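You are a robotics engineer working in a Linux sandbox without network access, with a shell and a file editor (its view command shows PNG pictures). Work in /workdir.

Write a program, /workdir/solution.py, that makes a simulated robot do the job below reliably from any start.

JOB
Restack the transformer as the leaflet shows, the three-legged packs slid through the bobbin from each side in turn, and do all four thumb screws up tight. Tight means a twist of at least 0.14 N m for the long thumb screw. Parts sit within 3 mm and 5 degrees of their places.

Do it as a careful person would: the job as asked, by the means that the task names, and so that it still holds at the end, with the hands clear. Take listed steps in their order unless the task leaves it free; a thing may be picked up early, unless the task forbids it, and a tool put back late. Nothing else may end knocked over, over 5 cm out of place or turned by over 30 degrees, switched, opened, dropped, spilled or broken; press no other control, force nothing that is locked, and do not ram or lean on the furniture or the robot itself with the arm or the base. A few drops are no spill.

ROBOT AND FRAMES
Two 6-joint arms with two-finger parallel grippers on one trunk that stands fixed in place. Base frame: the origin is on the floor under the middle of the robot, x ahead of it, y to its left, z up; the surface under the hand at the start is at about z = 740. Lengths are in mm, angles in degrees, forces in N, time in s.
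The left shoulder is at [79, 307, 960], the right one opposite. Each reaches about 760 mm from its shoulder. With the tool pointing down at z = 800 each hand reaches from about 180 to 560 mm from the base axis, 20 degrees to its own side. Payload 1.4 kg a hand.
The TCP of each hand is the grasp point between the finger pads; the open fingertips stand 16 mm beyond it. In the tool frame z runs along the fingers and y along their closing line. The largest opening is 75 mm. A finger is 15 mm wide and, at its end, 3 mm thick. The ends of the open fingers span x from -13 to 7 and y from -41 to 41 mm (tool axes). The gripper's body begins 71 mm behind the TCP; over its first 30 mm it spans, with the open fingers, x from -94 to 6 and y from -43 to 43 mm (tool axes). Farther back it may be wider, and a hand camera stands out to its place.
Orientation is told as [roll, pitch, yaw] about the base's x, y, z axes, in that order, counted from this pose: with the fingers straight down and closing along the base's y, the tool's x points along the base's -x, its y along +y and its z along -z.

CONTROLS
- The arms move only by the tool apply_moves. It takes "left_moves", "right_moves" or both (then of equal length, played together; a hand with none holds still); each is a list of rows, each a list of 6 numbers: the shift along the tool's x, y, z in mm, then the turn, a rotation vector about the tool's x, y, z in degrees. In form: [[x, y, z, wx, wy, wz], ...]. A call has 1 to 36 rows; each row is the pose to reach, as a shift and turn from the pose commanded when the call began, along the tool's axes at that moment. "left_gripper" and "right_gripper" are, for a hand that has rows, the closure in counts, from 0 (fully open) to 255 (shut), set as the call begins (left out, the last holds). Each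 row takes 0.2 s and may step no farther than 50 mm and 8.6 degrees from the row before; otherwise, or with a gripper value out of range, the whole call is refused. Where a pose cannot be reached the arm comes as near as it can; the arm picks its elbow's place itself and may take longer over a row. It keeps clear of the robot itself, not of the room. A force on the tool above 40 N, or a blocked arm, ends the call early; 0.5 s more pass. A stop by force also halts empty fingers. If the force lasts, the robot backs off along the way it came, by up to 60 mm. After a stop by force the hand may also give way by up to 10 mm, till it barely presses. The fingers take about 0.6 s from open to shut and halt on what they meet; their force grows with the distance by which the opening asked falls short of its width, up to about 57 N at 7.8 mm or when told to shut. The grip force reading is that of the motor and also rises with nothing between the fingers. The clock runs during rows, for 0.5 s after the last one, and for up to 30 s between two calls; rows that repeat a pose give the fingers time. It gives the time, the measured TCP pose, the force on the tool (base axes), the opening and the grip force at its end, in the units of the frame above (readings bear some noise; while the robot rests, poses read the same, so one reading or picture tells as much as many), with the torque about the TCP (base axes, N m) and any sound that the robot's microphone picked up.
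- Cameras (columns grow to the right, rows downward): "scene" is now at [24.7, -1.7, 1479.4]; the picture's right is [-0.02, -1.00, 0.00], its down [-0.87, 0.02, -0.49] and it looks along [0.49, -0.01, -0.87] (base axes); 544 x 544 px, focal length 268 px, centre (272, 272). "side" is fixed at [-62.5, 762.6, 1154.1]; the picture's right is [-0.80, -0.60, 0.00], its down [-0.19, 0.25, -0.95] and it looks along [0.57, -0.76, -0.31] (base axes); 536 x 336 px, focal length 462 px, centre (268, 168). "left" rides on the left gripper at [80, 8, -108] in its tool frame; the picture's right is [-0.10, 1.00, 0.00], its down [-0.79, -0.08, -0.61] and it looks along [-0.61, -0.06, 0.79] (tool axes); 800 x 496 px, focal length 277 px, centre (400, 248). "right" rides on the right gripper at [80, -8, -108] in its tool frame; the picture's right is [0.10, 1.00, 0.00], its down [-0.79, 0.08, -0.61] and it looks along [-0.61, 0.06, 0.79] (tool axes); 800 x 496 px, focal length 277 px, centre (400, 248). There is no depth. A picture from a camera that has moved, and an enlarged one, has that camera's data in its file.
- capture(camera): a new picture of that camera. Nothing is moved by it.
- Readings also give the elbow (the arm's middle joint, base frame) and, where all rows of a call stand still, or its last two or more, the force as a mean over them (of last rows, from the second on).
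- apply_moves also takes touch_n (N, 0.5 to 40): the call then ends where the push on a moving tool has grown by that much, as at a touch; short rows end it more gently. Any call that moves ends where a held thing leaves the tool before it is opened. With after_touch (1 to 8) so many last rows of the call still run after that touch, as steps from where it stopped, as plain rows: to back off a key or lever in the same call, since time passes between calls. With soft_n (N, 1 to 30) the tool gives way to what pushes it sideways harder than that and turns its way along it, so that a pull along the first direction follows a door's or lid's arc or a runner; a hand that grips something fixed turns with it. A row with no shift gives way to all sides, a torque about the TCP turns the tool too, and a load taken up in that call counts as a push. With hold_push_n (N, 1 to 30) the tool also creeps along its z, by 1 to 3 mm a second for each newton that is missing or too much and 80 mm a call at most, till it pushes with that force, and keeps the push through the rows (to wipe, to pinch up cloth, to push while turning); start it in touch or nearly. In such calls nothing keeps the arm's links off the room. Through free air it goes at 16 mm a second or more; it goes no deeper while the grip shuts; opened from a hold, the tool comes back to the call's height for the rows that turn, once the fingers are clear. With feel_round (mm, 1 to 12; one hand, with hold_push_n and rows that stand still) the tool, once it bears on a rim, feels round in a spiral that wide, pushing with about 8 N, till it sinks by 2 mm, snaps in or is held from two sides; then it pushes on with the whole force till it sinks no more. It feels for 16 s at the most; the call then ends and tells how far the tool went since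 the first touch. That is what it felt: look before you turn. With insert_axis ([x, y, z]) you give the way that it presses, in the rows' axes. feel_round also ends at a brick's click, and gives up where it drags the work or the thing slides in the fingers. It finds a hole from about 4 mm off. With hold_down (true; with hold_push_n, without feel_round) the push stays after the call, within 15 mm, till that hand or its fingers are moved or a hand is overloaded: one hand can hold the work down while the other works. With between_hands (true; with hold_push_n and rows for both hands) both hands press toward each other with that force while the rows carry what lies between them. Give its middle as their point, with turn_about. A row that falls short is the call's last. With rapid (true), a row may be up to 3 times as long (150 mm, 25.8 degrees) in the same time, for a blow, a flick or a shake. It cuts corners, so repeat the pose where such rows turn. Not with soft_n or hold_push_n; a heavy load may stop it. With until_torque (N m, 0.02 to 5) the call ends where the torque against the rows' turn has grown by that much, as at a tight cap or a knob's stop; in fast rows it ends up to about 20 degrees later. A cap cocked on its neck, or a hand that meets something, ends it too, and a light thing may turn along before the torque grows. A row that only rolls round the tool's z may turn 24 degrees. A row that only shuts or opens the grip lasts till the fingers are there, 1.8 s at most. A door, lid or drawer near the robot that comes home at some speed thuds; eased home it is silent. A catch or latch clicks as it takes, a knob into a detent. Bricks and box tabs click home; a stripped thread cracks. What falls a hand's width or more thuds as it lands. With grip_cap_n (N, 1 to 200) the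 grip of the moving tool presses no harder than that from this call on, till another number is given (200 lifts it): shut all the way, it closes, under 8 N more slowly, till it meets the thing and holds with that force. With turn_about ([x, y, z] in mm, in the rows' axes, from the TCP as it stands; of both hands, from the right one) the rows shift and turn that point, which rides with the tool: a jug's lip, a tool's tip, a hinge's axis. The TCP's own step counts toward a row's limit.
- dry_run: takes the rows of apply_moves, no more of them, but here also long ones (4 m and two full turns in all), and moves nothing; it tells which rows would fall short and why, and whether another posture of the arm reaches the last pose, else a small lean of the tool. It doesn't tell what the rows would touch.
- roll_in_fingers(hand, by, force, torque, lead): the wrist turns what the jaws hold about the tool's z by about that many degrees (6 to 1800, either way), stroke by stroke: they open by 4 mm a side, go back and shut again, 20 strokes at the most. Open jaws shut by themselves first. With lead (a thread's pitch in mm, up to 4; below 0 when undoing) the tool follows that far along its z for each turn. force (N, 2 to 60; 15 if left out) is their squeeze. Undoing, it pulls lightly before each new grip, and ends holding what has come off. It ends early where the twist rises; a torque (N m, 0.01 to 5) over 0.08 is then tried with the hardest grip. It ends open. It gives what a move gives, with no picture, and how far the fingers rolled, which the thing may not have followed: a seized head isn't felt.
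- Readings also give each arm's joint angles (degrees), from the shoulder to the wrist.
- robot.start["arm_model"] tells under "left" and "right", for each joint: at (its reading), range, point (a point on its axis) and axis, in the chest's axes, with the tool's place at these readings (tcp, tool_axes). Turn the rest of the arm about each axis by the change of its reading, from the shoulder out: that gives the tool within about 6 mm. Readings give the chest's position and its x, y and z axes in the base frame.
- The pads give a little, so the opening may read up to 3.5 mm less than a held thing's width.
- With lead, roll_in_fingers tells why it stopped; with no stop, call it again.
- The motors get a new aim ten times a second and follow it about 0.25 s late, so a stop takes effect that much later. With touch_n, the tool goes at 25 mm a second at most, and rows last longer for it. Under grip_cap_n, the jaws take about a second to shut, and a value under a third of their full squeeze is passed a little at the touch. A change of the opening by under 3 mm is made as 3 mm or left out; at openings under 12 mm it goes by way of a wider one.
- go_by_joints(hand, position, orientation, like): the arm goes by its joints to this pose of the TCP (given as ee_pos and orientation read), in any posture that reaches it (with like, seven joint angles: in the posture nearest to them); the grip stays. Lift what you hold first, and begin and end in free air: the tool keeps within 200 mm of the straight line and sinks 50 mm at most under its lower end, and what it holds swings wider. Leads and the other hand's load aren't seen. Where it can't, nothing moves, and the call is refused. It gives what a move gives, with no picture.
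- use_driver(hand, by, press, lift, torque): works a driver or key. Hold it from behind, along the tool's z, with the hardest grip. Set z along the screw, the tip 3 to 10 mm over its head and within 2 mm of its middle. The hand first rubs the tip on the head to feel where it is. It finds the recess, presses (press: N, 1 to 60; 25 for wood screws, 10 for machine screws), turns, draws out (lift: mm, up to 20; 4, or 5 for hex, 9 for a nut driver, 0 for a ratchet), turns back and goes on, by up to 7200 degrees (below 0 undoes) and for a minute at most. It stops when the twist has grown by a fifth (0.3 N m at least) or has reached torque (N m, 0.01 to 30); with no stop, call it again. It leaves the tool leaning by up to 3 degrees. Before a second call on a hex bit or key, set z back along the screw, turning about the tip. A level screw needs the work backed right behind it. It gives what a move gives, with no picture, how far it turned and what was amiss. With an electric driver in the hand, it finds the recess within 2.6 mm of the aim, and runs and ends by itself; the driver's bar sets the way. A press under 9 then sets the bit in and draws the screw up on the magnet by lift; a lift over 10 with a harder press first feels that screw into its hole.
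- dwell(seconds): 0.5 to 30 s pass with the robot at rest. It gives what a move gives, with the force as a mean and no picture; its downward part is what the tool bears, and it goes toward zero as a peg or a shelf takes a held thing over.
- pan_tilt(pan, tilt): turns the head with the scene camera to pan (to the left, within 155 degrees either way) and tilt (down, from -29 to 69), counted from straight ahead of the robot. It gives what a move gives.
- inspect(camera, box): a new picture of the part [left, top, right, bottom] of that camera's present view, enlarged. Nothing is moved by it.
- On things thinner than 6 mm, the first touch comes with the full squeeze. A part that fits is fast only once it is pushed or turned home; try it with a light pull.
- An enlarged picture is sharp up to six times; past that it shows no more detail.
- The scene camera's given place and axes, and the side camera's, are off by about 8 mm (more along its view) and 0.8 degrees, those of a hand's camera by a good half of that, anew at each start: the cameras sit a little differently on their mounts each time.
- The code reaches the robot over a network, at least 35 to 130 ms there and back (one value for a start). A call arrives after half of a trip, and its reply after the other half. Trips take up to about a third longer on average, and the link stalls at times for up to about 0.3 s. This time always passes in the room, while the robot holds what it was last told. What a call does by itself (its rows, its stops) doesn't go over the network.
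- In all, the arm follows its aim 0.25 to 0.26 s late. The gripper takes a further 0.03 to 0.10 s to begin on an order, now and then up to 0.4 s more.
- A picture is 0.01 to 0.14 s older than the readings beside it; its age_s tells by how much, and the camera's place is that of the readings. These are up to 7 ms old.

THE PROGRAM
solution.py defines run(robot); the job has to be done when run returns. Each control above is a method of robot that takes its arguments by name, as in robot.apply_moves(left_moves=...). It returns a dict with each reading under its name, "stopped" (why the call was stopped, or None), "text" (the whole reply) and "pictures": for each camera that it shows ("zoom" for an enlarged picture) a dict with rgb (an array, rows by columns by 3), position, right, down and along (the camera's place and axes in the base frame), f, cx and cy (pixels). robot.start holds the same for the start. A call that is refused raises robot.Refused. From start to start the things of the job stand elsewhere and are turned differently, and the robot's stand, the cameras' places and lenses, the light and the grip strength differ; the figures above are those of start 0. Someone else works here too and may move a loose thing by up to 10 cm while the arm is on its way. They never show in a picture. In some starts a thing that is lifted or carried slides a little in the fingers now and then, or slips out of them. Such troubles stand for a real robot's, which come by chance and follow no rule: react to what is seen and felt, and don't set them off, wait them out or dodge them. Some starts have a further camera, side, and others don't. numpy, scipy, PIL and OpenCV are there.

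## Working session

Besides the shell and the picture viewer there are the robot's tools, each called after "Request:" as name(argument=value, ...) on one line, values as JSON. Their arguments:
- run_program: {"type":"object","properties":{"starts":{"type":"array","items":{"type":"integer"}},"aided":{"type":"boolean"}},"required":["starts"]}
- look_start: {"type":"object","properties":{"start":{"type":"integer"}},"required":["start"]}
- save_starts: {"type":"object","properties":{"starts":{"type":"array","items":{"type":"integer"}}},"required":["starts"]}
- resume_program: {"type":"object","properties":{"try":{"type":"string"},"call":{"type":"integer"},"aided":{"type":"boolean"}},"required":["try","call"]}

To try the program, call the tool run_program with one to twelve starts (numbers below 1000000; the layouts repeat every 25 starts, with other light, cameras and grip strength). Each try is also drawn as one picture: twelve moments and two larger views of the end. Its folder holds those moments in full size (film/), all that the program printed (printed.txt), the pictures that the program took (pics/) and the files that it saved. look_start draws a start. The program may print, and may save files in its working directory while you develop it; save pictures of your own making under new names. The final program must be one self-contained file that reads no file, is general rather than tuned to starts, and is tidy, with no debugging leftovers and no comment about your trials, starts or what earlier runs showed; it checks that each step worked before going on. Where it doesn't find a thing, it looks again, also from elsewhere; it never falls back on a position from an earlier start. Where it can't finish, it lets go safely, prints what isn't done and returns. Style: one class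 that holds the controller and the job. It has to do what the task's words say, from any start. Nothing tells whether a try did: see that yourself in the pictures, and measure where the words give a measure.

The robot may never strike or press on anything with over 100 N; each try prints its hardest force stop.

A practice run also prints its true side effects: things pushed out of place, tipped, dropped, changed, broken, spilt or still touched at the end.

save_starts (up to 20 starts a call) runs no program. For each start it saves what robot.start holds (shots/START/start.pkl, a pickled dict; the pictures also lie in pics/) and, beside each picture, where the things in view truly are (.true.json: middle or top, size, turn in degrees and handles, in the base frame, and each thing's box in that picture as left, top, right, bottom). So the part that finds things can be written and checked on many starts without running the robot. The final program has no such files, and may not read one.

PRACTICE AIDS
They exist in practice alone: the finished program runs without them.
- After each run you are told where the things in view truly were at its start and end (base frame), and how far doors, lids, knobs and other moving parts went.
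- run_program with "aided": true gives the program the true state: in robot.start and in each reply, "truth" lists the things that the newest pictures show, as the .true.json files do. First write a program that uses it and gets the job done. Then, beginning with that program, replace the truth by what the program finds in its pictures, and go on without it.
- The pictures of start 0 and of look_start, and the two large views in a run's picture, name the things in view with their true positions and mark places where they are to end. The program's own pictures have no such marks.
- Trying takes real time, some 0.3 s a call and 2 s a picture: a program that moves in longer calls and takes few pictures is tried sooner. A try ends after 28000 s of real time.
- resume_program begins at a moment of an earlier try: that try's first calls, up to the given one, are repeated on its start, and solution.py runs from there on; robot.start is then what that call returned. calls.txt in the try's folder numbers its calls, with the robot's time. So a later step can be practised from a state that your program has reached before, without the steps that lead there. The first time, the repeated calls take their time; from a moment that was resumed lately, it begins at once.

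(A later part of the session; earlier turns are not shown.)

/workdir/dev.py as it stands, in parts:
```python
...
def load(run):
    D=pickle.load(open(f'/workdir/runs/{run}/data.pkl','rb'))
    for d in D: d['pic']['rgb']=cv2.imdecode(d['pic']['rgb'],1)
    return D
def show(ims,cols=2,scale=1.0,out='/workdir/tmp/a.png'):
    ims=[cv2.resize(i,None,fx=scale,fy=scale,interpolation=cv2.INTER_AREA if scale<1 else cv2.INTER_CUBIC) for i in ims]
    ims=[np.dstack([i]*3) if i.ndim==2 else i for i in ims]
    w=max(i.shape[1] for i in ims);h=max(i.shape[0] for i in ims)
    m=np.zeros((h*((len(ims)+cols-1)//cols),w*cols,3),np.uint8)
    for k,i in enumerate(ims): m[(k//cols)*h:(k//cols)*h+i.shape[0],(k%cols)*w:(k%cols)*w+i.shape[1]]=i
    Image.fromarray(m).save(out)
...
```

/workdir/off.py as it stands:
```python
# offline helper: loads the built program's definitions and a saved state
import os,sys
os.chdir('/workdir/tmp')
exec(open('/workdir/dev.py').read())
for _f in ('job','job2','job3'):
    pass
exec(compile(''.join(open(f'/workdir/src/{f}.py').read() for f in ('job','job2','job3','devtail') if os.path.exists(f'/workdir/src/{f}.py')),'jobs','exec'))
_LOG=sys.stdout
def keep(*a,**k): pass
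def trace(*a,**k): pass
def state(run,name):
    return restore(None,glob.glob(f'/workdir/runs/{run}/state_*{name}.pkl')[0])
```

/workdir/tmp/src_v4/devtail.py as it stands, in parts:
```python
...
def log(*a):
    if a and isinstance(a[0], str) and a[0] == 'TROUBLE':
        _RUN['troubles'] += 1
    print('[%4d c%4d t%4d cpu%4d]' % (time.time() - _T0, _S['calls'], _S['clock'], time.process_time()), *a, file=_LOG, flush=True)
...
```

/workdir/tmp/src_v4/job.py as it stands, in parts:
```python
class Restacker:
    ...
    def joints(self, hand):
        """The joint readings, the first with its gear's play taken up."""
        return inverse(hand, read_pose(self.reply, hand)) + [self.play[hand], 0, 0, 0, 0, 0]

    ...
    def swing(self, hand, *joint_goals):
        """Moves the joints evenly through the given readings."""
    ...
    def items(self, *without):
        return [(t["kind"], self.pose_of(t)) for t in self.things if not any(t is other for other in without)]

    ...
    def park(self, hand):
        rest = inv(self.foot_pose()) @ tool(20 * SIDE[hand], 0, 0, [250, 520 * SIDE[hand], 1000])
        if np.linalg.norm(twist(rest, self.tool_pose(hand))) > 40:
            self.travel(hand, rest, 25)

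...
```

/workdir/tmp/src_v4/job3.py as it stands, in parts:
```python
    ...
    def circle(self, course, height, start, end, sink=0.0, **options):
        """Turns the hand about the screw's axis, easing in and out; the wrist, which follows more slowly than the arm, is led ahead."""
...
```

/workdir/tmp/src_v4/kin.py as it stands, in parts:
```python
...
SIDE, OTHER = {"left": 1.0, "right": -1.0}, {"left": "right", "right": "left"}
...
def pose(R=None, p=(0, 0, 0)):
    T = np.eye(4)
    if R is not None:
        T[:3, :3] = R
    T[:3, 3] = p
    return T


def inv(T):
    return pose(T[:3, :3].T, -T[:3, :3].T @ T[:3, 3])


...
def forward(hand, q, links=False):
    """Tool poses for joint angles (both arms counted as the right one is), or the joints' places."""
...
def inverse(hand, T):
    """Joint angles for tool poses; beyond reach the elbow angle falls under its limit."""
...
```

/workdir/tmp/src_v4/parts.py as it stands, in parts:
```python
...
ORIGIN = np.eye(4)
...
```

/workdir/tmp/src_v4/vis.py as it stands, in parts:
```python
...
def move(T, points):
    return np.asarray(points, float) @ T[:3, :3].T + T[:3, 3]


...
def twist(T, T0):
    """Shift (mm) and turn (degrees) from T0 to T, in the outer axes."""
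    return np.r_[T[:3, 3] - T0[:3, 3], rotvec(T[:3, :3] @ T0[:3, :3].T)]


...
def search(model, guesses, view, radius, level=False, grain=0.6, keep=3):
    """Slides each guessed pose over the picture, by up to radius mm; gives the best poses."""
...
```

```bash
cd /workdir && cat lg.sh lr.sh build.sh; cat src/devtail.py
```

```text
#!/bin/bash
# usage: lg.sh RUN [grep-pattern] : compact log
grep -v "^ \|Trace\|^<" /workdir/runs/$1/log.txt | sed 's/np.float64//g; s/array//g; s/ cpu *[0-9]*\]/]/; s/  */ /g' | grep -E "${2:-.}" | cut -c1-${W:-170}
#!/bin/bash
# usage: lr.sh RUN from to [pattern] : log lines of a call range, compact
grep "^\[" /workdir/runs/$1/log.txt | sed 's/np.float64//g; s/array//g' | awk -v a=$2 -v b=$3 '{s=$0; sub(/^[^c]*c */,"",s); n=s+0; if(n>=a&&n<=b){t=$0; sub(/^[^\]]*\] */,"",t); print n, t}}' | sed -E 's/([0-9]\.[0-9])[0-9]+/\1/g; s/  +/ /g; s/\[ /[/g' | grep -E "${4:-.}" | grep -v "^[0-9]* again" | cut -c1-${W:-130}
#!/bin/bash
# usage: build.sh main_file [state.pkl]
cd /workdir
cat src/kin.py src/vis.py src/parts.py src/job.py $(ls src/job2.py src/job3.py 2>/dev/null) src/devtail.py $1 > solution.py
if [ -n "$2" ]; then echo "RESUME = '$(realpath $2)'" >> solution.py; else echo "RESUME = None" >> solution.py; fi
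python3 -m py_compile solution.py && python3 -m pyflakes solution.py 2>/dev/null
true


# ---- development only
import time, pickle, traceback, os
np.set_printoptions(precision=2, suppress=True, linewidth=200)
_LOG = open('log.txt', 'w')
_T0 = time.time()
_S = {'calls': 0, 'clock': 0.0, 'truth': {}, 'kept': 0}
BUDGET, TROUBLES = 1e9, 1000
_RUN = {'troubles': 0}
class Enough(Exception):
    pass
def log(*a):
    if a and isinstance(a[0], str) and a[0] == 'TROUBLE':
        _RUN['troubles'] += 1
    print('[%4d c%4d t%4d cpu%4d]' % (time.time() - _T0, _S['calls'], _S['clock'], time.process_time()), *a, file=_LOG, flush=True)
def keep(job, view, tag, **extra):
    _S['kept'] += 1
    d = {k: v for k, v in view.items() if k != 'cache'}
    d['rgb'] = cv2.imencode('.jpg', view['rgb'], [cv2.IMWRITE_JPEG_QUALITY, 96])[1]
    d.update(extra, tag=tag, call=_S['calls'], tools={h: job.tool_pose(h) for h in SIDE}, mounts={h: job.mount(h) for h in SIDE},
             things=[dict(_flat(t), T=job.pose_of(t)) for t in job.things], held=None if job.held is None else _flat(job.held), truth=_S.get('last_truth'), foot=_S.get('foot'),
             reply={k: v for k, v in job.reply.items() if k not in ('pictures', 'text', 'arm_model', 'truth')})
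    with open('views.pkl', 'ab') as f:
        pickle.dump(d, f)
def trace(job, hand, T, attempt):
    with open('trace.txt', 'a') as f:
        print(_S['calls'], int(hand == 'left'), attempt, *np.r_[job.joints_for(hand, T), job.joints(hand), inverse(hand, job.command[hand]), twist(T, job.tool_pose(hand))].round(3), file=f)
def _flat(t):
    return dict(t, kind=[k is t['kind'] for k in KINDS].index(True))
class Counted:
    def __init__(self, robot):
        self._r, self.start, self.Refused = robot, robot.start, robot.Refused
        for t in robot.start.get('truth', []):
            if 'board' in t['name']:
                _S['foot'] = np.array([t['centre'][0] + 10, t['centre'][1], 774.0])
    def __getattr__(self, name):
        f = getattr(self._r, name)
        def call(**k):
            if time.time() - _RUN.setdefault('t0', time.time()) > BUDGET or _RUN['troubles'] > TROUBLES:
                raise Enough()
            _S['calls'] += 1
            r = f(**k)
            if 'first' not in _RUN:
                _RUN.update(first=1, t0=time.time())
            _S['clock'] = r.get('clock', _S['clock'])
            if r.get('truth'):
                _S['last_truth'] = r['truth']
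            for line in r.get('text', '').split('\n'):
                if any(w in line.lower() for w in ('sound', 'heard', 'thud', 'click', 'crack')):
                    log('SOUND', line[:200])
            return r
        return call
def truths(near=None, radius=60):
    out = []
    for t in _S.get('last_truth') or []:
        p = np.array(t['centre']) - _S.get('foot', 0)
        if 'board' not in t['name'] and (near is None or np.linalg.norm(p - near) < radius):
            out.append('%s %d %d %d y%d t%d' % (t['name'][:4], *p, t.get('yaw') or 0, t.get('tilt') or 0))
    return out
def tell(job, c, z, yaw, tag):
    r, hand = job.reply, c['hand']
    head = np.r_[c['axis'], z]
    T = job.head_grip(head, yaw, c['pitch'])
    truth = _S.get('last_truth') or []
    t = [(x['centre'][2], x['yaw']) for x in truth if 'long' in x['name'] and np.linalg.norm(np.array(x['centre'][:2]) - _S['foot'][:2] - head[:2]) < 20]
    f = [(x['centre'][:2], x['yaw']) for x in truth if 'foot' in x['name']]
    log('   ' + tag, round(yaw), 'ax %.2f' % job.twist_felt(c), 'o', r[hand + '_opening'], r[hand + '_grip_force'], 'miss', twist(job.tool_pose(hand), T).round(1), t, f)
def checkpoint(job, name):
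    d = {k: v for k, v in job.__dict__.items() if k not in ('robot', 'things', 'held', 'rails', 'work', 'mishaps')}
    d['squared'] = job.work is STACK
    d['reply'] = {k: v for k, v in job.reply.items() if k not in ('pictures',)}
    d['lenses'] = {c: dict(v, rgb=v['rgb'].shape) for c, v in job.lenses.items()}
    d['things'] = [_flat(t) for t in job.things]
    d['held'] = None if job.held is None else [t is job.held for t in job.things].index(True)
    d['rails'] = [([k['rails'] is m for k in KINDS].index(True), T) for m, T in job.rails]
    pickle.dump((d, dict(_S)), open('state_%04d_%s.pkl' % (_S['calls'], name), 'wb'))
    log('CHECKPOINT', name)
def restore(robot, path):
    d, s = pickle.load(open(path, 'rb'))
    job = Restacker.__new__(Restacker)
    job.__dict__.update(d)
    _S.update(s)
    job.robot = robot
    job.__dict__.setdefault('board', ORIGIN)
    job.__dict__.setdefault('retreat', None)
    job.__dict__.setdefault('ghosts', [])
    job.__dict__.setdefault('ready', True)
    job.mishaps = (RuntimeError, ValueError) + ((robot.Refused,) if robot else ())
    job.lenses = {c: dict(v, rgb=np.zeros(v['rgb'], np.uint8)) for c, v in d['lenses'].items()}
    job.things = [dict(t, kind=KINDS[t['kind']]) for t in d['things']]
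    job.work = FOOT
    if d.get('squared'):
        job.work, job.things = STACK, [t for t in job.things if not t['kind']['rails']]
    job.held = None if d['held'] is None else job.things[d['held']]
    job.rails = [(KINDS[k]['rails'], T) for k, T in d['rails']]
    return job
def run(robot):
    robot = Counted(robot)
    try:
        job = restore(robot, RESUME) if RESUME else Restacker(robot)
        main(job)
    except Exception:
        log(traceback.format_exc())
        print(traceback.format_exc()[-400:])
```

```bash
cd /workdir && for s in 0 1 2 3 4 5 6 7 8 9 10 11; do echo "== $s"; grep -E "STEP thumb|ASIDE thumb|TROUBLE|COURSE|Not done" runs/031_start$s/printed.txt runs/031_start$s/log.txt 2>/dev/null | cut -d: -f2- | cut -c1-120 | sort -u -n | head -24; done
```

```text
== 0
Not done: the next bracket and all that follows it are not in place (no hand can take a bracket).
== 1
[  44 c  16 t  12 cpu   2] TROUBLE the transformer's foot was not found ['woun 261 6 779 y18 t0', 'stra 315 185 763 y-90
== 2
[ 940 c 255 t 397 cpu  49] TROUBLE a three-legged pack sticks in the bobbin ['woun 0 1 17 y-90 t1', 'stra 0 23 20 y90 t0
== 3
[ 692 c 164 t 265 cpu  44] TROUBLE a straight pack doesn't come to its place ['woun 1 1 17 y90 t1', 'stra -95 255 -11 y-
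== 4
[  36 c  16 t  10 cpu   2] TROUBLE the transformer's foot was not found ['woun 310 20 779 y-50 t0', 'stra 315 285 763 y-
== 5
Not done: the next thumb screw and all that follows it are not in place (no free way for the left hand).
== 6
[  37 c  16 t  12 cpu   1] TROUBLE the transformer's foot was not found ['woun 318 151 779 y92 t0', 'stra 315 335 763 y-
== 7
[  36 c  16 t  10 cpu   2] TROUBLE the transformer's foot was not found ['woun 35 104 5 y-85 t0', 'stra -95 255 -11 y-90
== 8
[  35 c  16 t  11 cpu   2] TROUBLE the transformer's foot was not found ['woun 82 127 5 y-8 t0', 'stra -95 255 -11 y-90 
== 9
[ 361 c  81 t 147 cpu  35] TROUBLE no hand can take a straight pack ['woun 1 0 17 y-90 t0', 'stra -95 255 -11 y-90 t0', 
== 10
[ 889 c 254 t 407 cpu  76] TROUBLE no hand can take a straight pack ['woun 0 1 17 y-90 t0', 'stra -95 255 -11 y-90 t0', 
== 11
[1139 c 339 t 493 cpu  63] TROUBLE a pose is out of the left arm's reach ['woun 460 -20 791 y90 t0', 'stra 459 2 778 y-9
```

```bash
cd /workdir && for s in 2 3 5 11; do echo "== $s"; W=110 ./lr.sh 031_start$s 0 9999 "STEP thumb|ASIDE thumb|TROUBLE|COURSE|CHECKPOINT p1[3-9]|CHECKPOINT p2" | sed -E "s/\[.*//" | head -50 | tr '\n' ';'; echo; done
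```

```text
== 2
81 CHECKPOINT p2;255 TROUBLE a three-legged pack sticks in the bobbin ;434 CHECKPOINT p13;434 STEP thumb screw right 0.4 ;476 CHECKPOINT p14;476 STEP thumb screw right 1.3 ;510 CHECKPOINT p15;510 STEP thumb screw right 5.4 ;518 STEP thumb screw right 4.5 ;552 CHECKPOINT p16;552 ASIDE thumb screw right 6.2 ;572 STEP thumb screw right 1.3 ;674 CHECKPOINT p17;674 COURSE left -33 40.0 -105.0 ;785 TROUBLE a screw doesn't get tight ;790 COURSE left -42 25.0 -90.0 ;867 CHECKPOINT p18;867 COURSE left -42 40.0 -90.0 ;
== 3
83 CHECKPOINT p2;164 TROUBLE a straight pack doesn't come to its place ;334 TROUBLE a three-legged pack sticks in the bobbin ;364 TROUBLE the right arm was stopped: stopped in row 5 (right hand): the held thing left the tool; the comman;551 CHECKPOINT p13;551 STEP thumb screw right 1.0 ;584 CHECKPOINT p14;584 STEP thumb screw right 3.9 ;615 TROUBLE a screw doesn't stand in its hole ;621 ASIDE thumb screw left 4.5 ;639 STEP thumb screw right 1.0 ;656 TROUBLE a bracket doesn't lie in its place ;678 TROUBLE no hand can take a bracket ;713 TROUBLE a bracket is nowhere to be seen ;732 TROUBLE no hand can take a bracket ;767 TROUBLE a bracket is nowhere to be seen ;
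== 5
76 CHECKPOINT p2;394 CHECKPOINT p13;394 ASIDE thumb screw right 3.7 ;403 ASIDE thumb screw right 5.7 ;421 STEP thumb screw right 1.2 ;453 CHECKPOINT p14;453 ASIDE thumb screw right 5.3 ;460 ASIDE thumb screw right 3.6 ;472 ASIDE thumb screw right 6.7 ;484 ASIDE thumb screw right 3.8 ;493 ASIDE thumb screw right 3.6 ;499 ASIDE thumb screw right 6.6 ;502 ASIDE thumb screw right 6.7 ;519 STEP thumb screw left 2.0 ;550 CHECKPOINT p15;550 ASIDE thumb screw right 4.2 ;557 ASIDE thumb screw right 2.8 ;563 ASIDE thumb screw right 2.9 ;569 ASIDE thumb screw right 4.3 ;575 ASIDE thumb screw right 2.9 ;581 ASIDE thumb screw right 4.5 ;587 ASIDE thumb screw right 4.2 ;598 TROUBLE the right arm was stopped: None ;603 TROUBLE the right arm was stopped: None ;623 STEP thumb screw left 2.0 ;643 TROUBLE the screw doesn't show in the fingers ;646 TROUBLE no free way for the left hand ;648 TROUBLE no free way for the left hand ;650 TROUBLE no free way for the left hand ;
== 11
68 CHECKPOINT p2;339 TROUBLE a pose is out of the left arm's reach ;384 CHECKPOINT p13;384 STEP thumb screw right 0.8 ;419 CHECKPOINT p14;419 STEP thumb screw right 5.9 ;421 TROUBLE the right arm was stopped: None ;433 STEP thumb screw right 5.9 ;437 TROUBLE the right arm was stopped: None ;439 TROUBLE the right arm was stopped: None ;441 TROUBLE the right arm was stopped: None ;443 TROUBLE the right arm was stopped: None ;445 TROUBLE the right arm was stopped: None ;447 TROUBLE the right arm was stopped: None ;449 TROUBLE the right arm was stopped: None ;
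```

```bash
cd /workdir && W=135 ./lr.sh 031_start2 434 552 "STEP|placed|lower|screw 0| at \[" | sed -E "s/centre.*//; s/\['.*//" | grep -v "at pick" | head -110
```

```text
434 placed bracket 0.4 141 [0.6 0.5 0.1]
434 STEP thumb screw right 0.4 [-155.6 -330.0 -10.5 40.4 63.0 -56.8] [-6. 30. 117. 37. 91. 61.] [27. 43. 110. -40. 72. -4.]
438 look thumb screw 0.6 135 [-5.6 1.2 -1.3 -0.8 -0.2 0.5]
440 look thumb screw 0.6 140 [0.3 0.3 -1.6 0. -0.0 -0.1 ]
448 screw 0.6 210 [24.1 -20.6 60.2] [-2.7 4.3] 
448 placed bracket 0.5 295 [1.0 0.8 0.2]
448 at [1.2 3.9 21.5 -2.8 4.3 -0.5] [3.2 1.8 21.7] []
448 at [1.2 3.9 21.5 -2.8 4.3 -0.5] [3.2 1.8 21.7] []
451 screw 0.5 202 [26. -24.1 44.5] [-0.1 -0.1] 
451 placed bracket 0.5 295 [0.5 0.9 -0.0]
451 at [-1.3 -2.3 6.0 -0.1 -0.1 -0.1] [1.2 2.4 6.0] []
451 at [-1.3 -2.3 6.0 -0.1 -0.1 -0.1] [1.2 2.4 6.0] []
454 screw 0.5 193 [27.2 -22.8 37.3] [-0.0 0.6] 
454 placed bracket 0.5 292 [0.6 0.9 -0.0]
454 at [0.7 -1.0 -1.1 -0.0 0.6 -0.0] [0.2 1.1 1.1] []
454 at [0.7 -1.0 -1.1 -0.0 0.6 -0.0] [0.2 1.1 1.1] []
457 screw 0.5 193 [26.0 -21.1 38.4] [1.0 0.0] 
457 placed bracket 0.5 294 [0.5 0.9 0. ]
457 at [-1.0 -0.5 -0.0 1.0 0.0 0.0] [1.0 0.5 0.0] []
457 at [-1.0 -0.5 -0.0 1.0 0.0 0.0] [1.0 0.5 0.0] []
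462 screw 0.5 195 [26.4 -20.9 37.9 ] [-0.4 0.2] 
462 placed bracket 0.5 292 [0.6 0.9 -0.0]
462 at [-0.5 1.2 -0.6 -0.4 0.2 0.1] [0.7 0.9 0.6 ] []
462 at [-0.5 1.2 -0.6 -0.4 0.2 0.1] [0.7 0.9 0.6 ] []
465 screw 0.5 192 [27.0 -22.3 37.9] [-0.5 -0.5 ] 
465 placed bracket 0.5 292 [0.6 0.9 -0.0]
465 at [-0.6 -0.0 -0.6 -0.5 -0.4 0.1] [0.2 0.6 0.6 ] []
466 at [0.2 0. 0.5 0.0 0.1 -0.0] [0.1 0.0 0.5] []
467 lower (0.7, 0) 16.9 12.5 [26.8 -22.3 28.4]
468 lower (0.7, 0) 12.5 9.0 [27.3 -22.7 25.0]
469 lower (0.7, 0) 9.0 6.8 [27.2 -21.9 22.8]
470 lower (0.7, 0) 6.8 5.6 [28.7 -21.6 21.5]
472 placed bracket 0.4 279 [-0.2 0.4 -0.7]
476 screw 0.6 133 [26.3 -19.8 -1.5] [1.7 1.5] 
476 STEP thumb screw right 1.3 [-22.0 -273.9 -12.1 -45.4 75.0 50.9 ] [13. 63. 58. 68. 94. -48.] [30. 43. 115. -50. 61. -5.]
480 look thumb screw 0.7 140 [-2.7 -1.8 -0.3 1.5 -0.8 1.1]
482 look thumb screw 0.6 141 [0.0 0.6 -1.4 1.2 -0.5 0.0]
491 screw 0.5 187 [-28.6 19.0 61.1] [-3.3 2.5] 
491 placed bracket 0.4 278 [-0.4 0.4 0.2]
491 at [2.3 0.8 22.4 -3.3 2.5 -0.0] [0.4 2.6 22.6] []
491 at [2.3 0.8 22.4 -3.3 2.5 -0.0] [0.4 2.6 22.6] []
494 screw 0.5 202 [-30.2 21.6 44.8] [-0.1 -0.9] 
494 placed bracket 0.4 257 [-0.5 0.5 0.1]
494 at [-2.8 0.0 6.3 -0.1 -0.9 0.0] [2.1 0.1 6.3] []
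494 at [-2.8 0.0 6.3 -0.1 -0.9 0.0] [2.1 0.1 6.3] []
498 screw 0.5 203 [-28.3 22.1 38.3] [-0.2 1.0] 
498 placed bracket 0.4 255 [-0.5 0.4 0.2]
498 at [1.1 0.8 -0.1 -0.2 1.0 0.0] [0.3 0.6 0.1] []
499 at [-0.0 0.2 -0.2 0.0 0.0 0.1 ] [0.1 0.2 0.2] []
500 lower (0.7, 0) 16.1 12.6 [-29.0 21.8 28.6]
501 lower (0.7, 0) 12.6 10.5 [-28.3 21.8 26.4]
502 lower (0.7, 0) 10.5 8.4 [-27.8 22.1 24.4]
503 lower (0.7, 0) 8.4 6.1 [-28.0 22. 22.1]
504 lower (0.7, 0) 6.1 3.4 [-27.0 21.2 19.3]
506 placed bracket 0.4 262 [-0.5 0.3 0.2]
510 screw 0.5 134 [-26.5 21.2 -2.0] [-0.4 -0.8] 
510 STEP thumb screw right 5.4 [40.1 -298.3 -14.1 26.8 76.8 -31.8] [-3. 66. 51. 58. 79. 36.] [26. 51. 103. -49. 57. -3.]
514 look thumb screw 0.7 139 [-1.9 0.4 -0.3 1.4 2.0 1.3]
517 look thumb screw 0.7 139 [0.5 0.4 -0.1 -1.1 -1.6 -1.5]
518 STEP thumb screw right 4.5 [38.6 -297.3 -10.8 27.1 77.3 -31.9] [-3. 65. 53. 57. 79. 36.] [26. 52. 103. -51. 57. -3.]
521 look thumb screw 0.6 138 [1.2 0.2 0.0 0.0 -0.0 -0.7]
523 look thumb screw 0.5 139 [0.0 -0.2 -0.7 -0.4 -0.5 -0.0]
531 screw 0.6 209 [21.4 17.8 58.3] [-4.3 3.1 ] 
531 placed bracket 0.5 281 [-0.3 0.2 1.0]
531 at [-1.9 0.5 19.5 -4.3 3.1 0.5] [5.2 4.0 19.8] []
531 at [-1.9 0.5 19.5 -4.3 3.1 0.5] [5.2 4.0 19.8] []
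535 screw 0.5 225 [26.5 23.7 51. ] [0.1 -0.5] 
535 placed bracket 0.5 276 [-0.3 0.0 0.9]
535 at [-0.6 1.7 12.5 0.1 -0.5 -0.1] [0.2 1.9 12.5 ] []
535 at [-0.6 1.7 12.5 0.1 -0.5 -0.1] [0.2 1.9 12.5 ] []
538 screw 0.6 217 [28.6 21.1 39.3] [0.0 -0.1] 
538 placed bracket 0.5 279 [-0.3 0.1 1.0]
538 at [1.7 -0.7 0.8 0.0 -0.1 0.0] [1.9 0.7 0.8] []
538 at [1.7 -0.7 0.8 0.0 -0.1 0.0] [1.9 0.7 0.8] []
541 screw 0.5 213 [26.0 22.0 38.1] [0.0 -0.0] 
541 placed bracket 0.5 275 [-0.3 0.0 0.7]
541 at [-0.6 0.2 -0.3 0.0 -0.0 -0.0] [0.6 0.3 0.3] []
542 at [0.8 -0.5 -0.3 0.0 -0.1 -0.3] [1. 0.5 0.3] []
543 lower (0.7, 0) 15.9 12.3 [27.2 21.6 28.2]
544 lower (0.7, 0) 12.3 7.4 [27.0 20.9 23.4]
545 lower (0.7, 0) 7.4 4.4 [26.8 21.7 20.4]
546 lower (0.7, 0) 4.4 -0.2 [26.7 21.6 15.7]
548 placed bracket 0.4 269 [-0.2 0.0 0.7]
552 screw 0.5 129 [28.4 23.4 -1.7] [1.6 -0.0] 
```

```bash
cd /workdir && W=330 ./lr.sh 031_start11 419 440 "STEP|STOP|REFUSED"; W=330 ./lr.sh 031_start5 587 604 "STEP|ASIDE|STOP|REFUSED"; W=200 ./lr.sh 031_start11 325 340 "STEP|STOP|REFUSED|TROUBLE| at "| sed -E "s/\['.*//" | tail -8; sed -n '419,423p' runs/031_start11/calls.txt | cut -c1-400
```

```text
419 STEP thumb screw right 5.9 [-181.6 -286.3 -23.9 -110.6 48.5 89.4] [38. 18. 165. -10. 121. -98.] [32. 26. 139. -59. 63. -12.]
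421 STOP None .0 degrees)
422 REFUSED resume
433 STEP thumb screw right 5.9 [-181.5 -286.1 -23.8 -110.5 48.8 89.0] [38. 18. 165. -10. 121. -97.] [31. 26. 139. -59. 63. -12.]
435 STOP None .0 degrees)
437 STOP None .0 degrees)
438 REFUSED resume
439 STOP None .0 degrees)
440 REFUSED resume
587 ASIDE thumb screw right 4.2 [154.1 -320.1 -19.1 -37.9 97.4 30.5] [7. 56. 71. 32. 67. -27.] [72. 35. 118. 2. 137. 62.]
598 STOP None 0 degrees)
603 STOP None 0 degrees)
325 at [-0.3 0.1 -0.0 0.0 0. -0.1 ] [0.3 0.1 0.0] []
325 at [-0.3 0.1 -0.0 0.0 0. -0.1 ] [0.3 0.1 0.0] []
329 STEP bracket left 1.4 [16.7 385.3 -21.2 -17.0 -14.2 -117.6] [8. 40. 98. 29. 79. -51.] [-46. 46. 78. 29. 66. -39.]
336 at pick [-0.1 0.5 0.3 0.2 -0.0 -0.1]
339 TROUBLE a pose is out of the left arm's reach 
419 595.2 s inspect
420 602.2 s apply_moves
421 607.2 s apply_moves
422 608.5 s apply_moves
423 609.2 s go_by_joints
```

```bash
cd /workdir && cp -r src tmp/src_v5 && cat > exp/dry.py <<'EOF'
def main(job):
    hand = 'right'
    def dry(q, n=12):
        back = inv(job.command[hand])
        rows = [[float(v) for v in twist(back @ T, ORIGIN)] for T in forward(hand, np.linspace(job.joints(hand), q, n + 1)[1:])]
        r = job.robot.dry_run(right_moves=rows)
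        log(q, {k: v for k, v in r.items() if k not in ('pictures',)})
    for q in ([38, 18, 165, -10, 121, -98], [38, 5, 165, -10, 121, -98], [72, 35, 118, 2, 137, 62], [72, 25, 118, 12, 137, 62], [10, 40, 90, 40, 90, 0],
              [20, 18, 160, -10, 90, 0], [0, 18, 170, -10, 90, 0], [60, 35, 118, 2, 137, 62], [72, 35, 118, 2, 100, 62]):
        dry(np.array(q, float))
BUDGET, TROUBLES = 700, 3
EOF
./build.sh exp/dry.py
```

```text
(no output)
```

Request:
run_program(starts=[11])

```text
start 11: the program ran to its end; ended at 1 s after 9 calls; force stops 0; side effects: none; picture: runs/033_start11/film.png
truly, at the start (base frame, mm): wound bobbin middle [561.0, -42.0, 779.0], turned 127.0 degrees; straight core pack middle [365.0, 235.0, 763.0], turned -90.0 degrees; three-legged core pack middle [365.0, -185.0, 763.0], turned -90.0 degrees; straight core pack middle [365.0, -275.0, 763.0], turned -90.0 degrees; three-legged core pack middle [365.0, 145.0, 763.0], turned 90.0 degrees; straight core pack middle [470.0, 235.0, 763.0], turned -90.0 degrees; three-legged core pack middle [470.0, -185.0, 763.0], turned -90.0 degrees; straight core pack middle [470.0, -275.0, 763.0], turned -90.0 degrees; three-legged core pack middle [470.0, 145.0, 763.0], turned 90.0 degrees; clamp bracket middle [565.0, -382.0, 759.0], turned 75.0 degrees; clamp bracket middle [481.0, 369.0, 759.0], turned -22.0 degrees; long thumb screw middle [297.0, -326.0, 754.0], turned 92.0 degrees; long thumb screw middle [534.0, -234.0, 758.0], turned -86.0 degrees; long thumb screw middle [623.0, -150.0, 746.0], turned 22.0 degrees; long thumb screw middle [439.0, -328.0, 758.0], turned 27.0 degrees; transformer foot middle [460.0, -20.0, 763.0], turned -90.0 degrees
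truly, at the end (base frame, mm): wound bobbin middle [561.0, -42.0, 779.0], turned 127.0 degrees; straight core pack middle [365.0, 235.0, 763.0], turned -90.0 degrees; three-legged core pack middle [365.0, -185.0, 763.0], turned -90.0 degrees; straight core pack middle [365.0, -275.0, 763.0], turned -90.0 degrees; three-legged core pack middle [365.0, 145.0, 763.0], turned 90.0 degrees; straight core pack middle [470.0, 235.0, 763.0], turned -90.0 degrees; three-legged core pack middle [470.0, -185.0, 763.0], turned -90.0 degrees; straight core pack middle [470.0, -275.0, 763.0], turned -90.0 degrees; three-legged core pack middle [470.0, 145.0, 763.0], turned 90.0 degrees; clamp bracket middle [565.0, -382.0, 759.0], turned 75.0 degrees; clamp bracket middle [481.0, 369.0, 759.0], turned -22.0 degrees; long thumb screw middle [297.0, -326.0, 754.0], turned 92.0 degrees; long thumb screw middle [534.0, -234.0, 758.0], turned -86.0 degrees; long thumb screw middle [623.0, -150.0, 746.0], turned 22.0 degrees; long thumb screw middle [439.0, -328.0, 758.0], turned 27.0 degrees; transformer foot middle [460.0, -20.0, 763.0], turned -90.0 degrees
```

```bash
cd /workdir && cut -c1-900 runs/033_start11/log.txt
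```

```text
[   0 c   1 t   0 cpu   0] [ 38.  18. 165. -10. 121. -98.] {'stopped': None, 'text': 'every row is in reach', 'every row is in reach': ''}
[   0 c   2 t   0 cpu   0] [ 38.   5. 165. -10. 121. -98.] {'stopped': None, 'text': 'every row is in reach', 'every row is in reach': ''}
[   1 c   3 t   0 cpu   0] [ 72.  35. 118.   2. 137.  62.] {'stopped': None, 'text': 'right hand would fall short: row 6, 7, 8, 9, 10, 11, 12 (row 6: the arm would meet the other arm; short by 32.0 mm and 5.0 degrees; no clear posture reaches the last pose from here)', 'right hand would fall short': 'row 6, 7, 8, 9, 10, 11, 12 (row 6: the arm would meet the other arm; short by 32.0 mm and 5.0 degrees; no clear posture reaches the last pose from here)'}
[   1 c   4 t   0 cpu   0] [ 72.  25. 118.  12. 137.  62.] {'stopped': None, 'text': 'right hand would fall short: row 5, 6, 7, 8, 9, 10, 11, 12 (row 5: the arm would meet the other arm; short by 10.0 mm and 2.0 degrees; no clear posture reaches the last pose from here)', 'right hand would fall short': 'row 5, 6, 7, 8, 9, 10, 11, 12 (row 5: the arm would meet the other arm; short by 10.0 mm and 2.0 degrees; no clear posture reaches the last pose from here)'}
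[   2 c   5 t   0 cpu   0] [10. 40. 90. 40. 90.  0.] {'stopped': None, 'text': 'every row is in reach', 'every row is in reach': ''}
[   2 c   6 t   0 cpu   0] [ 20.  18. 160. -10.  90.   0.] {'stopped': None, 'text': "right hand would fall short: row 10, 11, 12 (row 10: the arm would meet the robot's body; short by 21.0 mm and 2.0 degrees; no clear posture reaches the last pose from here; it does with the tool turned by [-10.0, 28.0, 0.0] degrees about the base axes)", 'right hand would fall short': "row 10, 11, 12 (row 10: the arm would meet the robot's body; short by 21.0 mm and 2.0 degrees; no clear posture reaches the last pose from here; it does with the tool turned by [-10.0, 28.0, 0.0] degrees about the base axes)"}
[   2 c   7 t   0 cpu   0] [  0.  18. 170. -10.  90.   0.] {'stopped': None, 'text': "right hand would fall short: row 9, 10, 11, 12 (row 9: the arm would meet the robot's body; short by 14.0 mm and 0.0 degrees; no clear posture reaches the last pose from here)", 'right hand would fall short': "row 9, 10, 11, 12 (row 9: the arm would meet the robot's body; short by 14.0 mm and 0.0 degrees; no clear posture reaches the last pose from here)"}
[   3 c   8 t   0 cpu   0] [ 60.  35. 118.   2. 137.  62.] {'stopped': None, 'text': 'right hand would fall short: row 7, 8, 9, 10, 11, 12 (row 7: the arm would meet the other arm; short by 25.0 mm and 4.0 degrees; no clear posture reaches the last pose from here; it does with the tool turned by [4.0, -12.0, 8.0] degrees about the base axes)', 'right hand would fall short': 'row 7, 8, 9, 10, 11, 12 (row 7: the arm would meet the other arm; short by 25.0 mm and 4.0 degrees; no clear posture reaches the last pose from here; it does with the tool turned by [4.0, -12.0, 8.0] degrees about the base axes)'}
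[   3 c   9 t   0 cpu   0] [ 72.  35. 118.   2. 100.  62.] {'stopped': None, 'text': 'right hand would fall short: row 6, 7, 8, 9, 10, 11, 12 (row 6: the arm would meet the other arm; short by 37.0 mm and 2.0 degrees; no clear posture reaches the last pose from here)', 'right hand would fall short': 'row 6, 7, 8, 9, 10, 11, 12 (row 6: the arm would meet the other arm; short by 37.0 mm and 2.0 degrees; no clear posture reaches the last pose from here)'}
```

```bash
cd /workdir && cat > exp/dry.py <<'EOF'
def main(job):
    for h in SIDE:
        job.park(h)
    rng = np.random.default_rng(0)
    out = []
    for hand in ('right', 'left'):
        job.swing(hand, np.array([-SIDE[hand] * 5, 15, 95, 60, 90, 0.]))
        n = 0
        while n < (900 if hand == 'right' else 300):
            q = np.array([-SIDE[hand] * rng.uniform(-50, 95), rng.uniform(-10, 70), rng.uniform(70, 173), rng.uniform(-80, 85), rng.uniform(30, 150), rng.uniform(-115, 115)])
            T = forward(hand, q)
            if not (750 < T[2, 3] < 1000 and 60 < T[0, 3] < 400 and T[2, 2] < 0.1):
                continue
            n += 1
            back = inv(job.command[hand])
            Q = np.linspace(job.joints(hand), q, 21)[1:]
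            rows = [[float(v) for v in twist(back @ T, ORIGIN)] for T in forward(hand, Q)]
            try:
                r = job.robot.dry_run(**{hand + '_moves': rows})
                out.append((hand, Q, r['text']))
            except job.robot.Refused as e:
                log(e)
        job.park(hand)
    pickle.dump(out, open('dry.pkl', 'wb'))
    hand = 'right'
    job.swing(hand, np.array([20, 0, 140, 20, 90, 0.]))
    def show(tag):
        log(tag, job.reply['stopped'], job.reply['text'][:330].replace('\n', ' | '), '...', job.reply['text'][-330:].replace('\n', ' | '), job.joints(hand))
    def raw(Ts, back):
        job.reply = job.robot.apply_moves(right_moves=[[float(v) for v in twist(back @ T, ORIGIN)] for T in Ts])
    C = job.command[hand]
    Ts = forward(hand, np.linspace(inverse(hand, C), [20, 5, 172, -10, 90, 0], 9)[1:])
    raw(Ts, inv(C))
    show('in')
    log(Ts[:, :3, 3])
    raw([ORIGIN], ORIGIN)
    show('still')
    raw([pose(None, (0, 0, -20))], ORIGIN)
    show('up')
    raw([pose(None, (-30, 0, 0))], ORIGIN)
    show('out')
    try:
        job.reply = job.robot.go_by_joints(hand=hand, position=[300, -300, 950], orientation=[0, 0, 0])
        show('joints')
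    except job.robot.Refused as e:
        log(e)
BUDGET, TROUBLES = 900, 3
EOF
./build.sh exp/dry.py
```

```text
(no output)
```

Request:
run_program(starts=[11])

```text
start 11: the program ran to its end; ended at 92 s after 1214 calls; force stops 0; side effects: none; picture: runs/034_start11/film.png
truly, at the start (base frame, mm): wound bobbin middle [561.0, -42.0, 779.0], turned 127.0 degrees; straight core pack middle [365.0, 235.0, 763.0], turned -90.0 degrees; three-legged core pack middle [365.0, -185.0, 763.0], turned -90.0 degrees; straight core pack middle [365.0, -275.0, 763.0], turned -90.0 degrees; three-legged core pack middle [365.0, 145.0, 763.0], turned 90.0 degrees; straight core pack middle [470.0, 235.0, 763.0], turned -90.0 degrees; three-legged core pack middle [470.0, -185.0, 763.0], turned -90.0 degrees; straight core pack middle [470.0, -275.0, 763.0], turned -90.0 degrees; three-legged core pack middle [470.0, 145.0, 763.0], turned 90.0 degrees; clamp bracket middle [565.0, -382.0, 759.0], turned 75.0 degrees; clamp bracket middle [481.0, 369.0, 759.0], turned -22.0 degrees; long thumb screw middle [297.0, -326.0, 754.0], turned 92.0 degrees; long thumb screw middle [534.0, -234.0, 758.0], turned -86.0 degrees; long thumb screw middle [623.0, -150.0, 746.0], turned 22.0 degrees; long thumb screw middle [439.0, -328.0, 758.0], turned 27.0 degrees; transformer foot middle [460.0, -20.0, 763.0], turned -90.0 degrees
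truly, at the end (base frame, mm): wound bobbin middle [561.0, -42.0, 779.0], turned 127.0 degrees; straight core pack middle [365.0, 235.0, 763.0], turned -90.0 degrees; three-legged core pack middle [365.0, -185.0, 763.0], turned -90.0 degrees; straight core pack middle [365.0, -275.0, 763.0], turned -90.0 degrees; three-legged core pack middle [365.0, 145.0, 763.0], turned 90.0 degrees; straight core pack middle [470.0, 235.0, 763.0], turned -90.0 degrees; three-legged core pack middle [470.0, -185.0, 763.0], turned -90.0 degrees; straight core pack middle [470.0, -275.0, 763.0], turned -90.0 degrees; three-legged core pack middle [470.0, 145.0, 763.0], turned 90.0 degrees; clamp bracket middle [565.0, -382.0, 759.0], turned 75.0 degrees; clamp bracket middle [481.0, 369.0, 759.0], turned -22.0 degrees; long thumb screw middle [297.0, -326.0, 754.0], turned 92.0 degrees; long thumb screw middle [534.0, -234.0, 758.0], turned -86.0 degrees; long thumb screw middle [623.0, -150.0, 746.0], turned 22.0 degrees; long thumb screw middle [439.0, -328.0, 758.0], turned 27.0 degrees; transformer parts board middle [450.0, -20.0, 766.0], turned -90.0 degrees
```

```bash
cd /workdir && cut -c1-820 runs/034_start11/log.txt; cat > t45.py <<'EOF'
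import pickle,re,collections
from off import *
D=pickle.load(open('runs/034_start11/dry.pkl','rb'))
c=collections.Counter()
for h,Q,t in D:
    m=re.search(r'\(row (\d+): ([^;]*);',t)
    c[h,m.group(2) if m else t[:30]]+=1
print(c)
EOF
python3 t45.py
```

```text
[ 537 c1210 t  88 cpu   6] in None clock: 88.3 | left_ee_pos: [247.1, 521.6, 1000.6] | left_orientation: [0.4, 0.1, 20.2] | left_wrist_force: [0.5, 0.3, -0.9] | left_torque: [0.01, 0.02, 0.01] | left_opening: 75.0 | left_grip_force: 0.1 | left_joint angles: [-45.9, 12.6, 0.0, 86.0, 81.3, 90.4, -25.7] | left_elbow: [114.0, 356.0, 1218.1] | right_ee_pos: [263.2, -225.9, 786.4] | right ...  hand out of reach, approached as far as the arm can: row 4 (row 4: the arm would meet the robot's body; short by 19.0 mm and 1.0 degrees) | right joints allow a turn about the tool's z of: [120.0, -80.0] | chest position: [-0.1, 0.0, 959.9] | chest axes: [[1.0, 0.0, 0.0], [0.0, 1.0, 0.0], [0.0, 0.0, 1.0]] | head pan, tilt: [-1.7, 59.4] [ 20.41   1.64 152.71   8.56  90.44   0.46]
[ 537 c1210 t  88 cpu   6] [[ 296.9  -213.86  818.19]
 [ 282.92 -218.99  802.62]
 [ 267.83 -224.51  788.26]
 [ 251.73 -230.38  775.2 ]
 [ 234.71 -236.56  763.51]
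 [ 216.89 -243.02  753.28]
 [ 198.37 -249.71  744.57]
 [ 179.28 -256.59  737.43]]
[ 538 c1211 t  89 cpu   6] still None clock: 89.2 | left_ee_pos: [247.1, 521.6, 1000.6] | left_orientation: [0.4, 0.0, 20.2] | left_wrist_force: [0.4, 0.5, -0.5] | left_mean force: [0.06, 0.26, -0.65] | left_torque: [0.02, 0.01, 0.02] | left_opening: 75.0 | left_grip_force: 0.0 | left_joint angles: [-45.9, 12.6, 0.0, 86.0, 81.3, 90.4, -25.7] | left_elbow: [114.0, 356.0, 1218.1] | right ...  | right_opening: 75.0 | right_grip_force: 0.0 | right_joint angles: [20.3, 1.7, 0.0, 152.7, 8.4, 90.4, 0.5] | right_elbow: [85.9, -289.9, 1224.0] | right joints allow a turn about the tool's z of: [120.0, -80.0] | chest position: [-0.1, 0.0, 959.9] | chest axes: [[1.0, 0.0, 0.0], [0.0, 1.0, 0.0], [0.0, 0.0, 1.0]] | head pan, tilt: [-1.7, 59.4] [ 20.42   1.64 152.64   8.43  90.45   0.47]
[ 539 c1212 t  90 cpu   6] up None clock: 90.0 | left_ee_pos: [247.3, 521.8, 1000.6] | left_orientation: [0.4, 0.0, 20.2] | left_wrist_force: [0.5, 0.3, -0.5] | left_torque: [0.0, 0.0, 0.06] | left_opening: 75.0 | left_grip_force: 0.1 | left_joint angles: [-45.9, 12.6, 0.0, 85.9, 81.4, 90.4, -25.7] | left_elbow: [114.0, 356.0, 1218.1] | right_ee_pos: [264.5, -225.6, 804.5] | right_o ... ight_opening: 75.0 | right_grip_force: 0.1 | right_joint angles: [20.2, -3.8, 0.0, 152.2, 12.9, 90.4, 0.5] | right_elbow: [62.2, -298.8, 1223.2] | right joints allow a turn about the tool's z of: [120.0, -80.0] | chest position: [-0.1, 0.0, 959.9] | chest axes: [[1.0, 0.0, 0.0], [0.0, 1.0, 0.0], [0.0, 0.0, 1.0]] | head pan, tilt: [-1.7, 59.4] [ 20.38  -3.83 152.23  12.8   90.48   0.52]
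[ 541 c1213 t  90 cpu   6] out None clock: 90.8 | left_ee_pos: [247.4, 521.7, 1000.6] | left_orientation: [0.4, 0.0, 20.2] | left_wrist_force: [-0.3, 0.8, 0.3] | left_torque: [0.01, 0.01, 0.06] | left_opening: 75.0 | left_grip_force: 0.1 | left_joint angles: [-45.8, 12.5, 0.0, 85.9, 81.4, 90.4, -25.7] | left_elbow: [114.2, 354.9, 1218.2] | right_ee_pos: [291.0, -216.0, 814.7] | right ... ight_opening: 75.0 | right_grip_force: 0.1 | right_joint angles: [20.2, 0.2, 0.0, 145.2, 15.6, 90.4, 0.2] | right_elbow: [80.1, -293.0, 1223.9] | right joints allow a turn about the tool's z of: [120.0, -110.0] | chest position: [-0.1, 0.0, 959.9] | chest axes: [[1.0, 0.0, 0.0], [0.0, 1.0, 0.0], [0.0, 0.0, 1.0]] | head pan, tilt: [-1.7, 59.4] [ 20.32   0.26 145.18  15.67  90.36   0.19]
[ 543 c1214 t  91 cpu   6] joints None clock: 91.9 | left_ee_pos: [247.4, 521.7, 1000.7] | left_orientation: [0.4, 0.0, 20.2] | left_wrist_force: [0.1, 0.1, -0.9] | left_torque: [-0.01, 0.03, 0.0] | left_opening: 75.0 | left_grip_force: 0.1 | left_joint angles: [-45.8, 12.5, 0.0, 85.9, 81.4, 90.4, -25.7] | left_elbow: [114.2, 354.9, 1218.2] | right_ee_pos: [311.3, -300.8, 947.7] | right ... ist_force: [-2.5, -0.7, -0.3] | right_torque: [0.0, -0.07, -0.02] | right_opening: 75.0 | right_grip_force: 0.0 | right_joint angles: [0.0, 2.8, 0.0, 108.6, 65.6, 90.0, -0.6] | right_elbow: [93.1, -299.9, 1224.0] | chest position: [-0.1, 0.0, 959.9] | chest axes: [[1.0, 0.0, 0.0], [0.0, 1.0, 0.0], [0.0, 0.0, 1.0]] | head pan, tilt: [-1.7, 59.4] [  0.03   2.85 108.6   65.65  89.97  -0.6 ]Traceback (most recent call last):
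  File "/workdir/t45.py", line 3, in <module>
    D=pickle.load(open('runs/034_start11/dry.pkl','rb'))
                  ~~~~^^^^^^^^^^^^^^^^^^^^^^^^^^^^^^^^^
FileNotFoundError: [Errno 2] No such file or directory: 'runs/034_start11/dry.pkl'
```

```bash
cd /workdir && cat > t45.py <<'EOF'
import pickle,re,collections
from off import *
D=pickle.load(open('/workdir/runs/034_start11/dry.pkl','rb'))
c=collections.Counter()
good=[];bad=[]
for h,Q,t in D:
    m=re.search(r'\(row (\d+): ([^;]*);',t)
    c[h,m.group(2) if m else t[:30]]+=1
    if m:
        k=int(m.group(1))-1
        good+=[(h,q) for q in Q[:k]]
        if 'body' in m.group(2): bad.append((h,Q[k]))
    else: good+=[(h,q) for q in Q]
print(c,len(good),len(bad))
pickle.dump((good,bad),open('/workdir/tmp/body.pkl','wb'))
import matplotlib
EOF
python3 t45.py
```

```text
Counter({('right', 'every row is in reach'): 512, ('right', "the arm would meet the robot's body"): 375, ('left', 'every row is in reach'): 175, ('left', "the arm would meet the robot's body"): 121, ('right', 'the arm would meet the other arm'): 7, ('right', 'joint 6 at its end (1 is at the shoulder)'): 4, ('left', 'the arm would meet the other arm'): 3, ('right', "the arm can't take that pose from this posture"): 1, ('right', 'joint 4 at its end (1 is at the shoulder)'): 1, ('left', 'joint 6 at its end (1 is at the shoulder)'): 1}) 21379 496Traceback (most recent call last):
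  File "/workdir/t45.py", line 16, in <module>
    import matplotlib
ModuleNotFoundError: No module named 'matplotlib'
```

```bash
cd /workdir && cat > t46.py <<'EOF'
import pickle
from off import *
good,bad=pickle.load(open('/workdir/tmp/body.pkl','rb'))
HP=np.array([(0,0,0),(-20,0,-40),(-44,0,-80),(-44,0,-125),(-44,0,-166),(80,0,-108)],float)
def pts(h,q):
    T=forward(h,q); P=move(T,HP); L=forward(h,q,links=True)
    P=np.vstack([P,L[2],(L[1]+L[2])/2])
    if h=='left': P=P*[1,-1,1]
    return P
G=np.array([pts(*g) for g in good]); B=np.array([pts(*b) for b in bad])
np.savez('/workdir/tmp/body.npz',G=G,B=B)
# nearest distance of each bad sample's points to good cloud
from scipy.spatial import cKDTree
img=np.full((700,1500,3),255,np.uint8)
def put(P,col,r):
    for p in P:
        cv2.circle(img,(int(100-p[1]*0.9+250),int(500-p[0]*0.9)),r,col,-1)
        cv2.circle(img,(int(1000+p[0]*0.9),int(650-(p[2]-650)*0.9)),r,col,-1)
put(G[::2,:6].reshape(-1,3),(170,170,170),1)
# the bad sample's point that is nearest to the base plane x
k=B[:,:6,0].argmin(1)
for j,col in enumerate([(255,0,0),(0,200,0),(0,0,255),(200,0,200),(0,180,180),(250,140,0)]):
    put(B[np.arange(len(B)),k][k==j],col,2)
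cv2.imwrite('/workdir/tmp/a.png',img[:,:,::-1])
print(np.bincount(k))
EOF
python3 t46.py
```

```text
[124   0  26   0  75 271]
```

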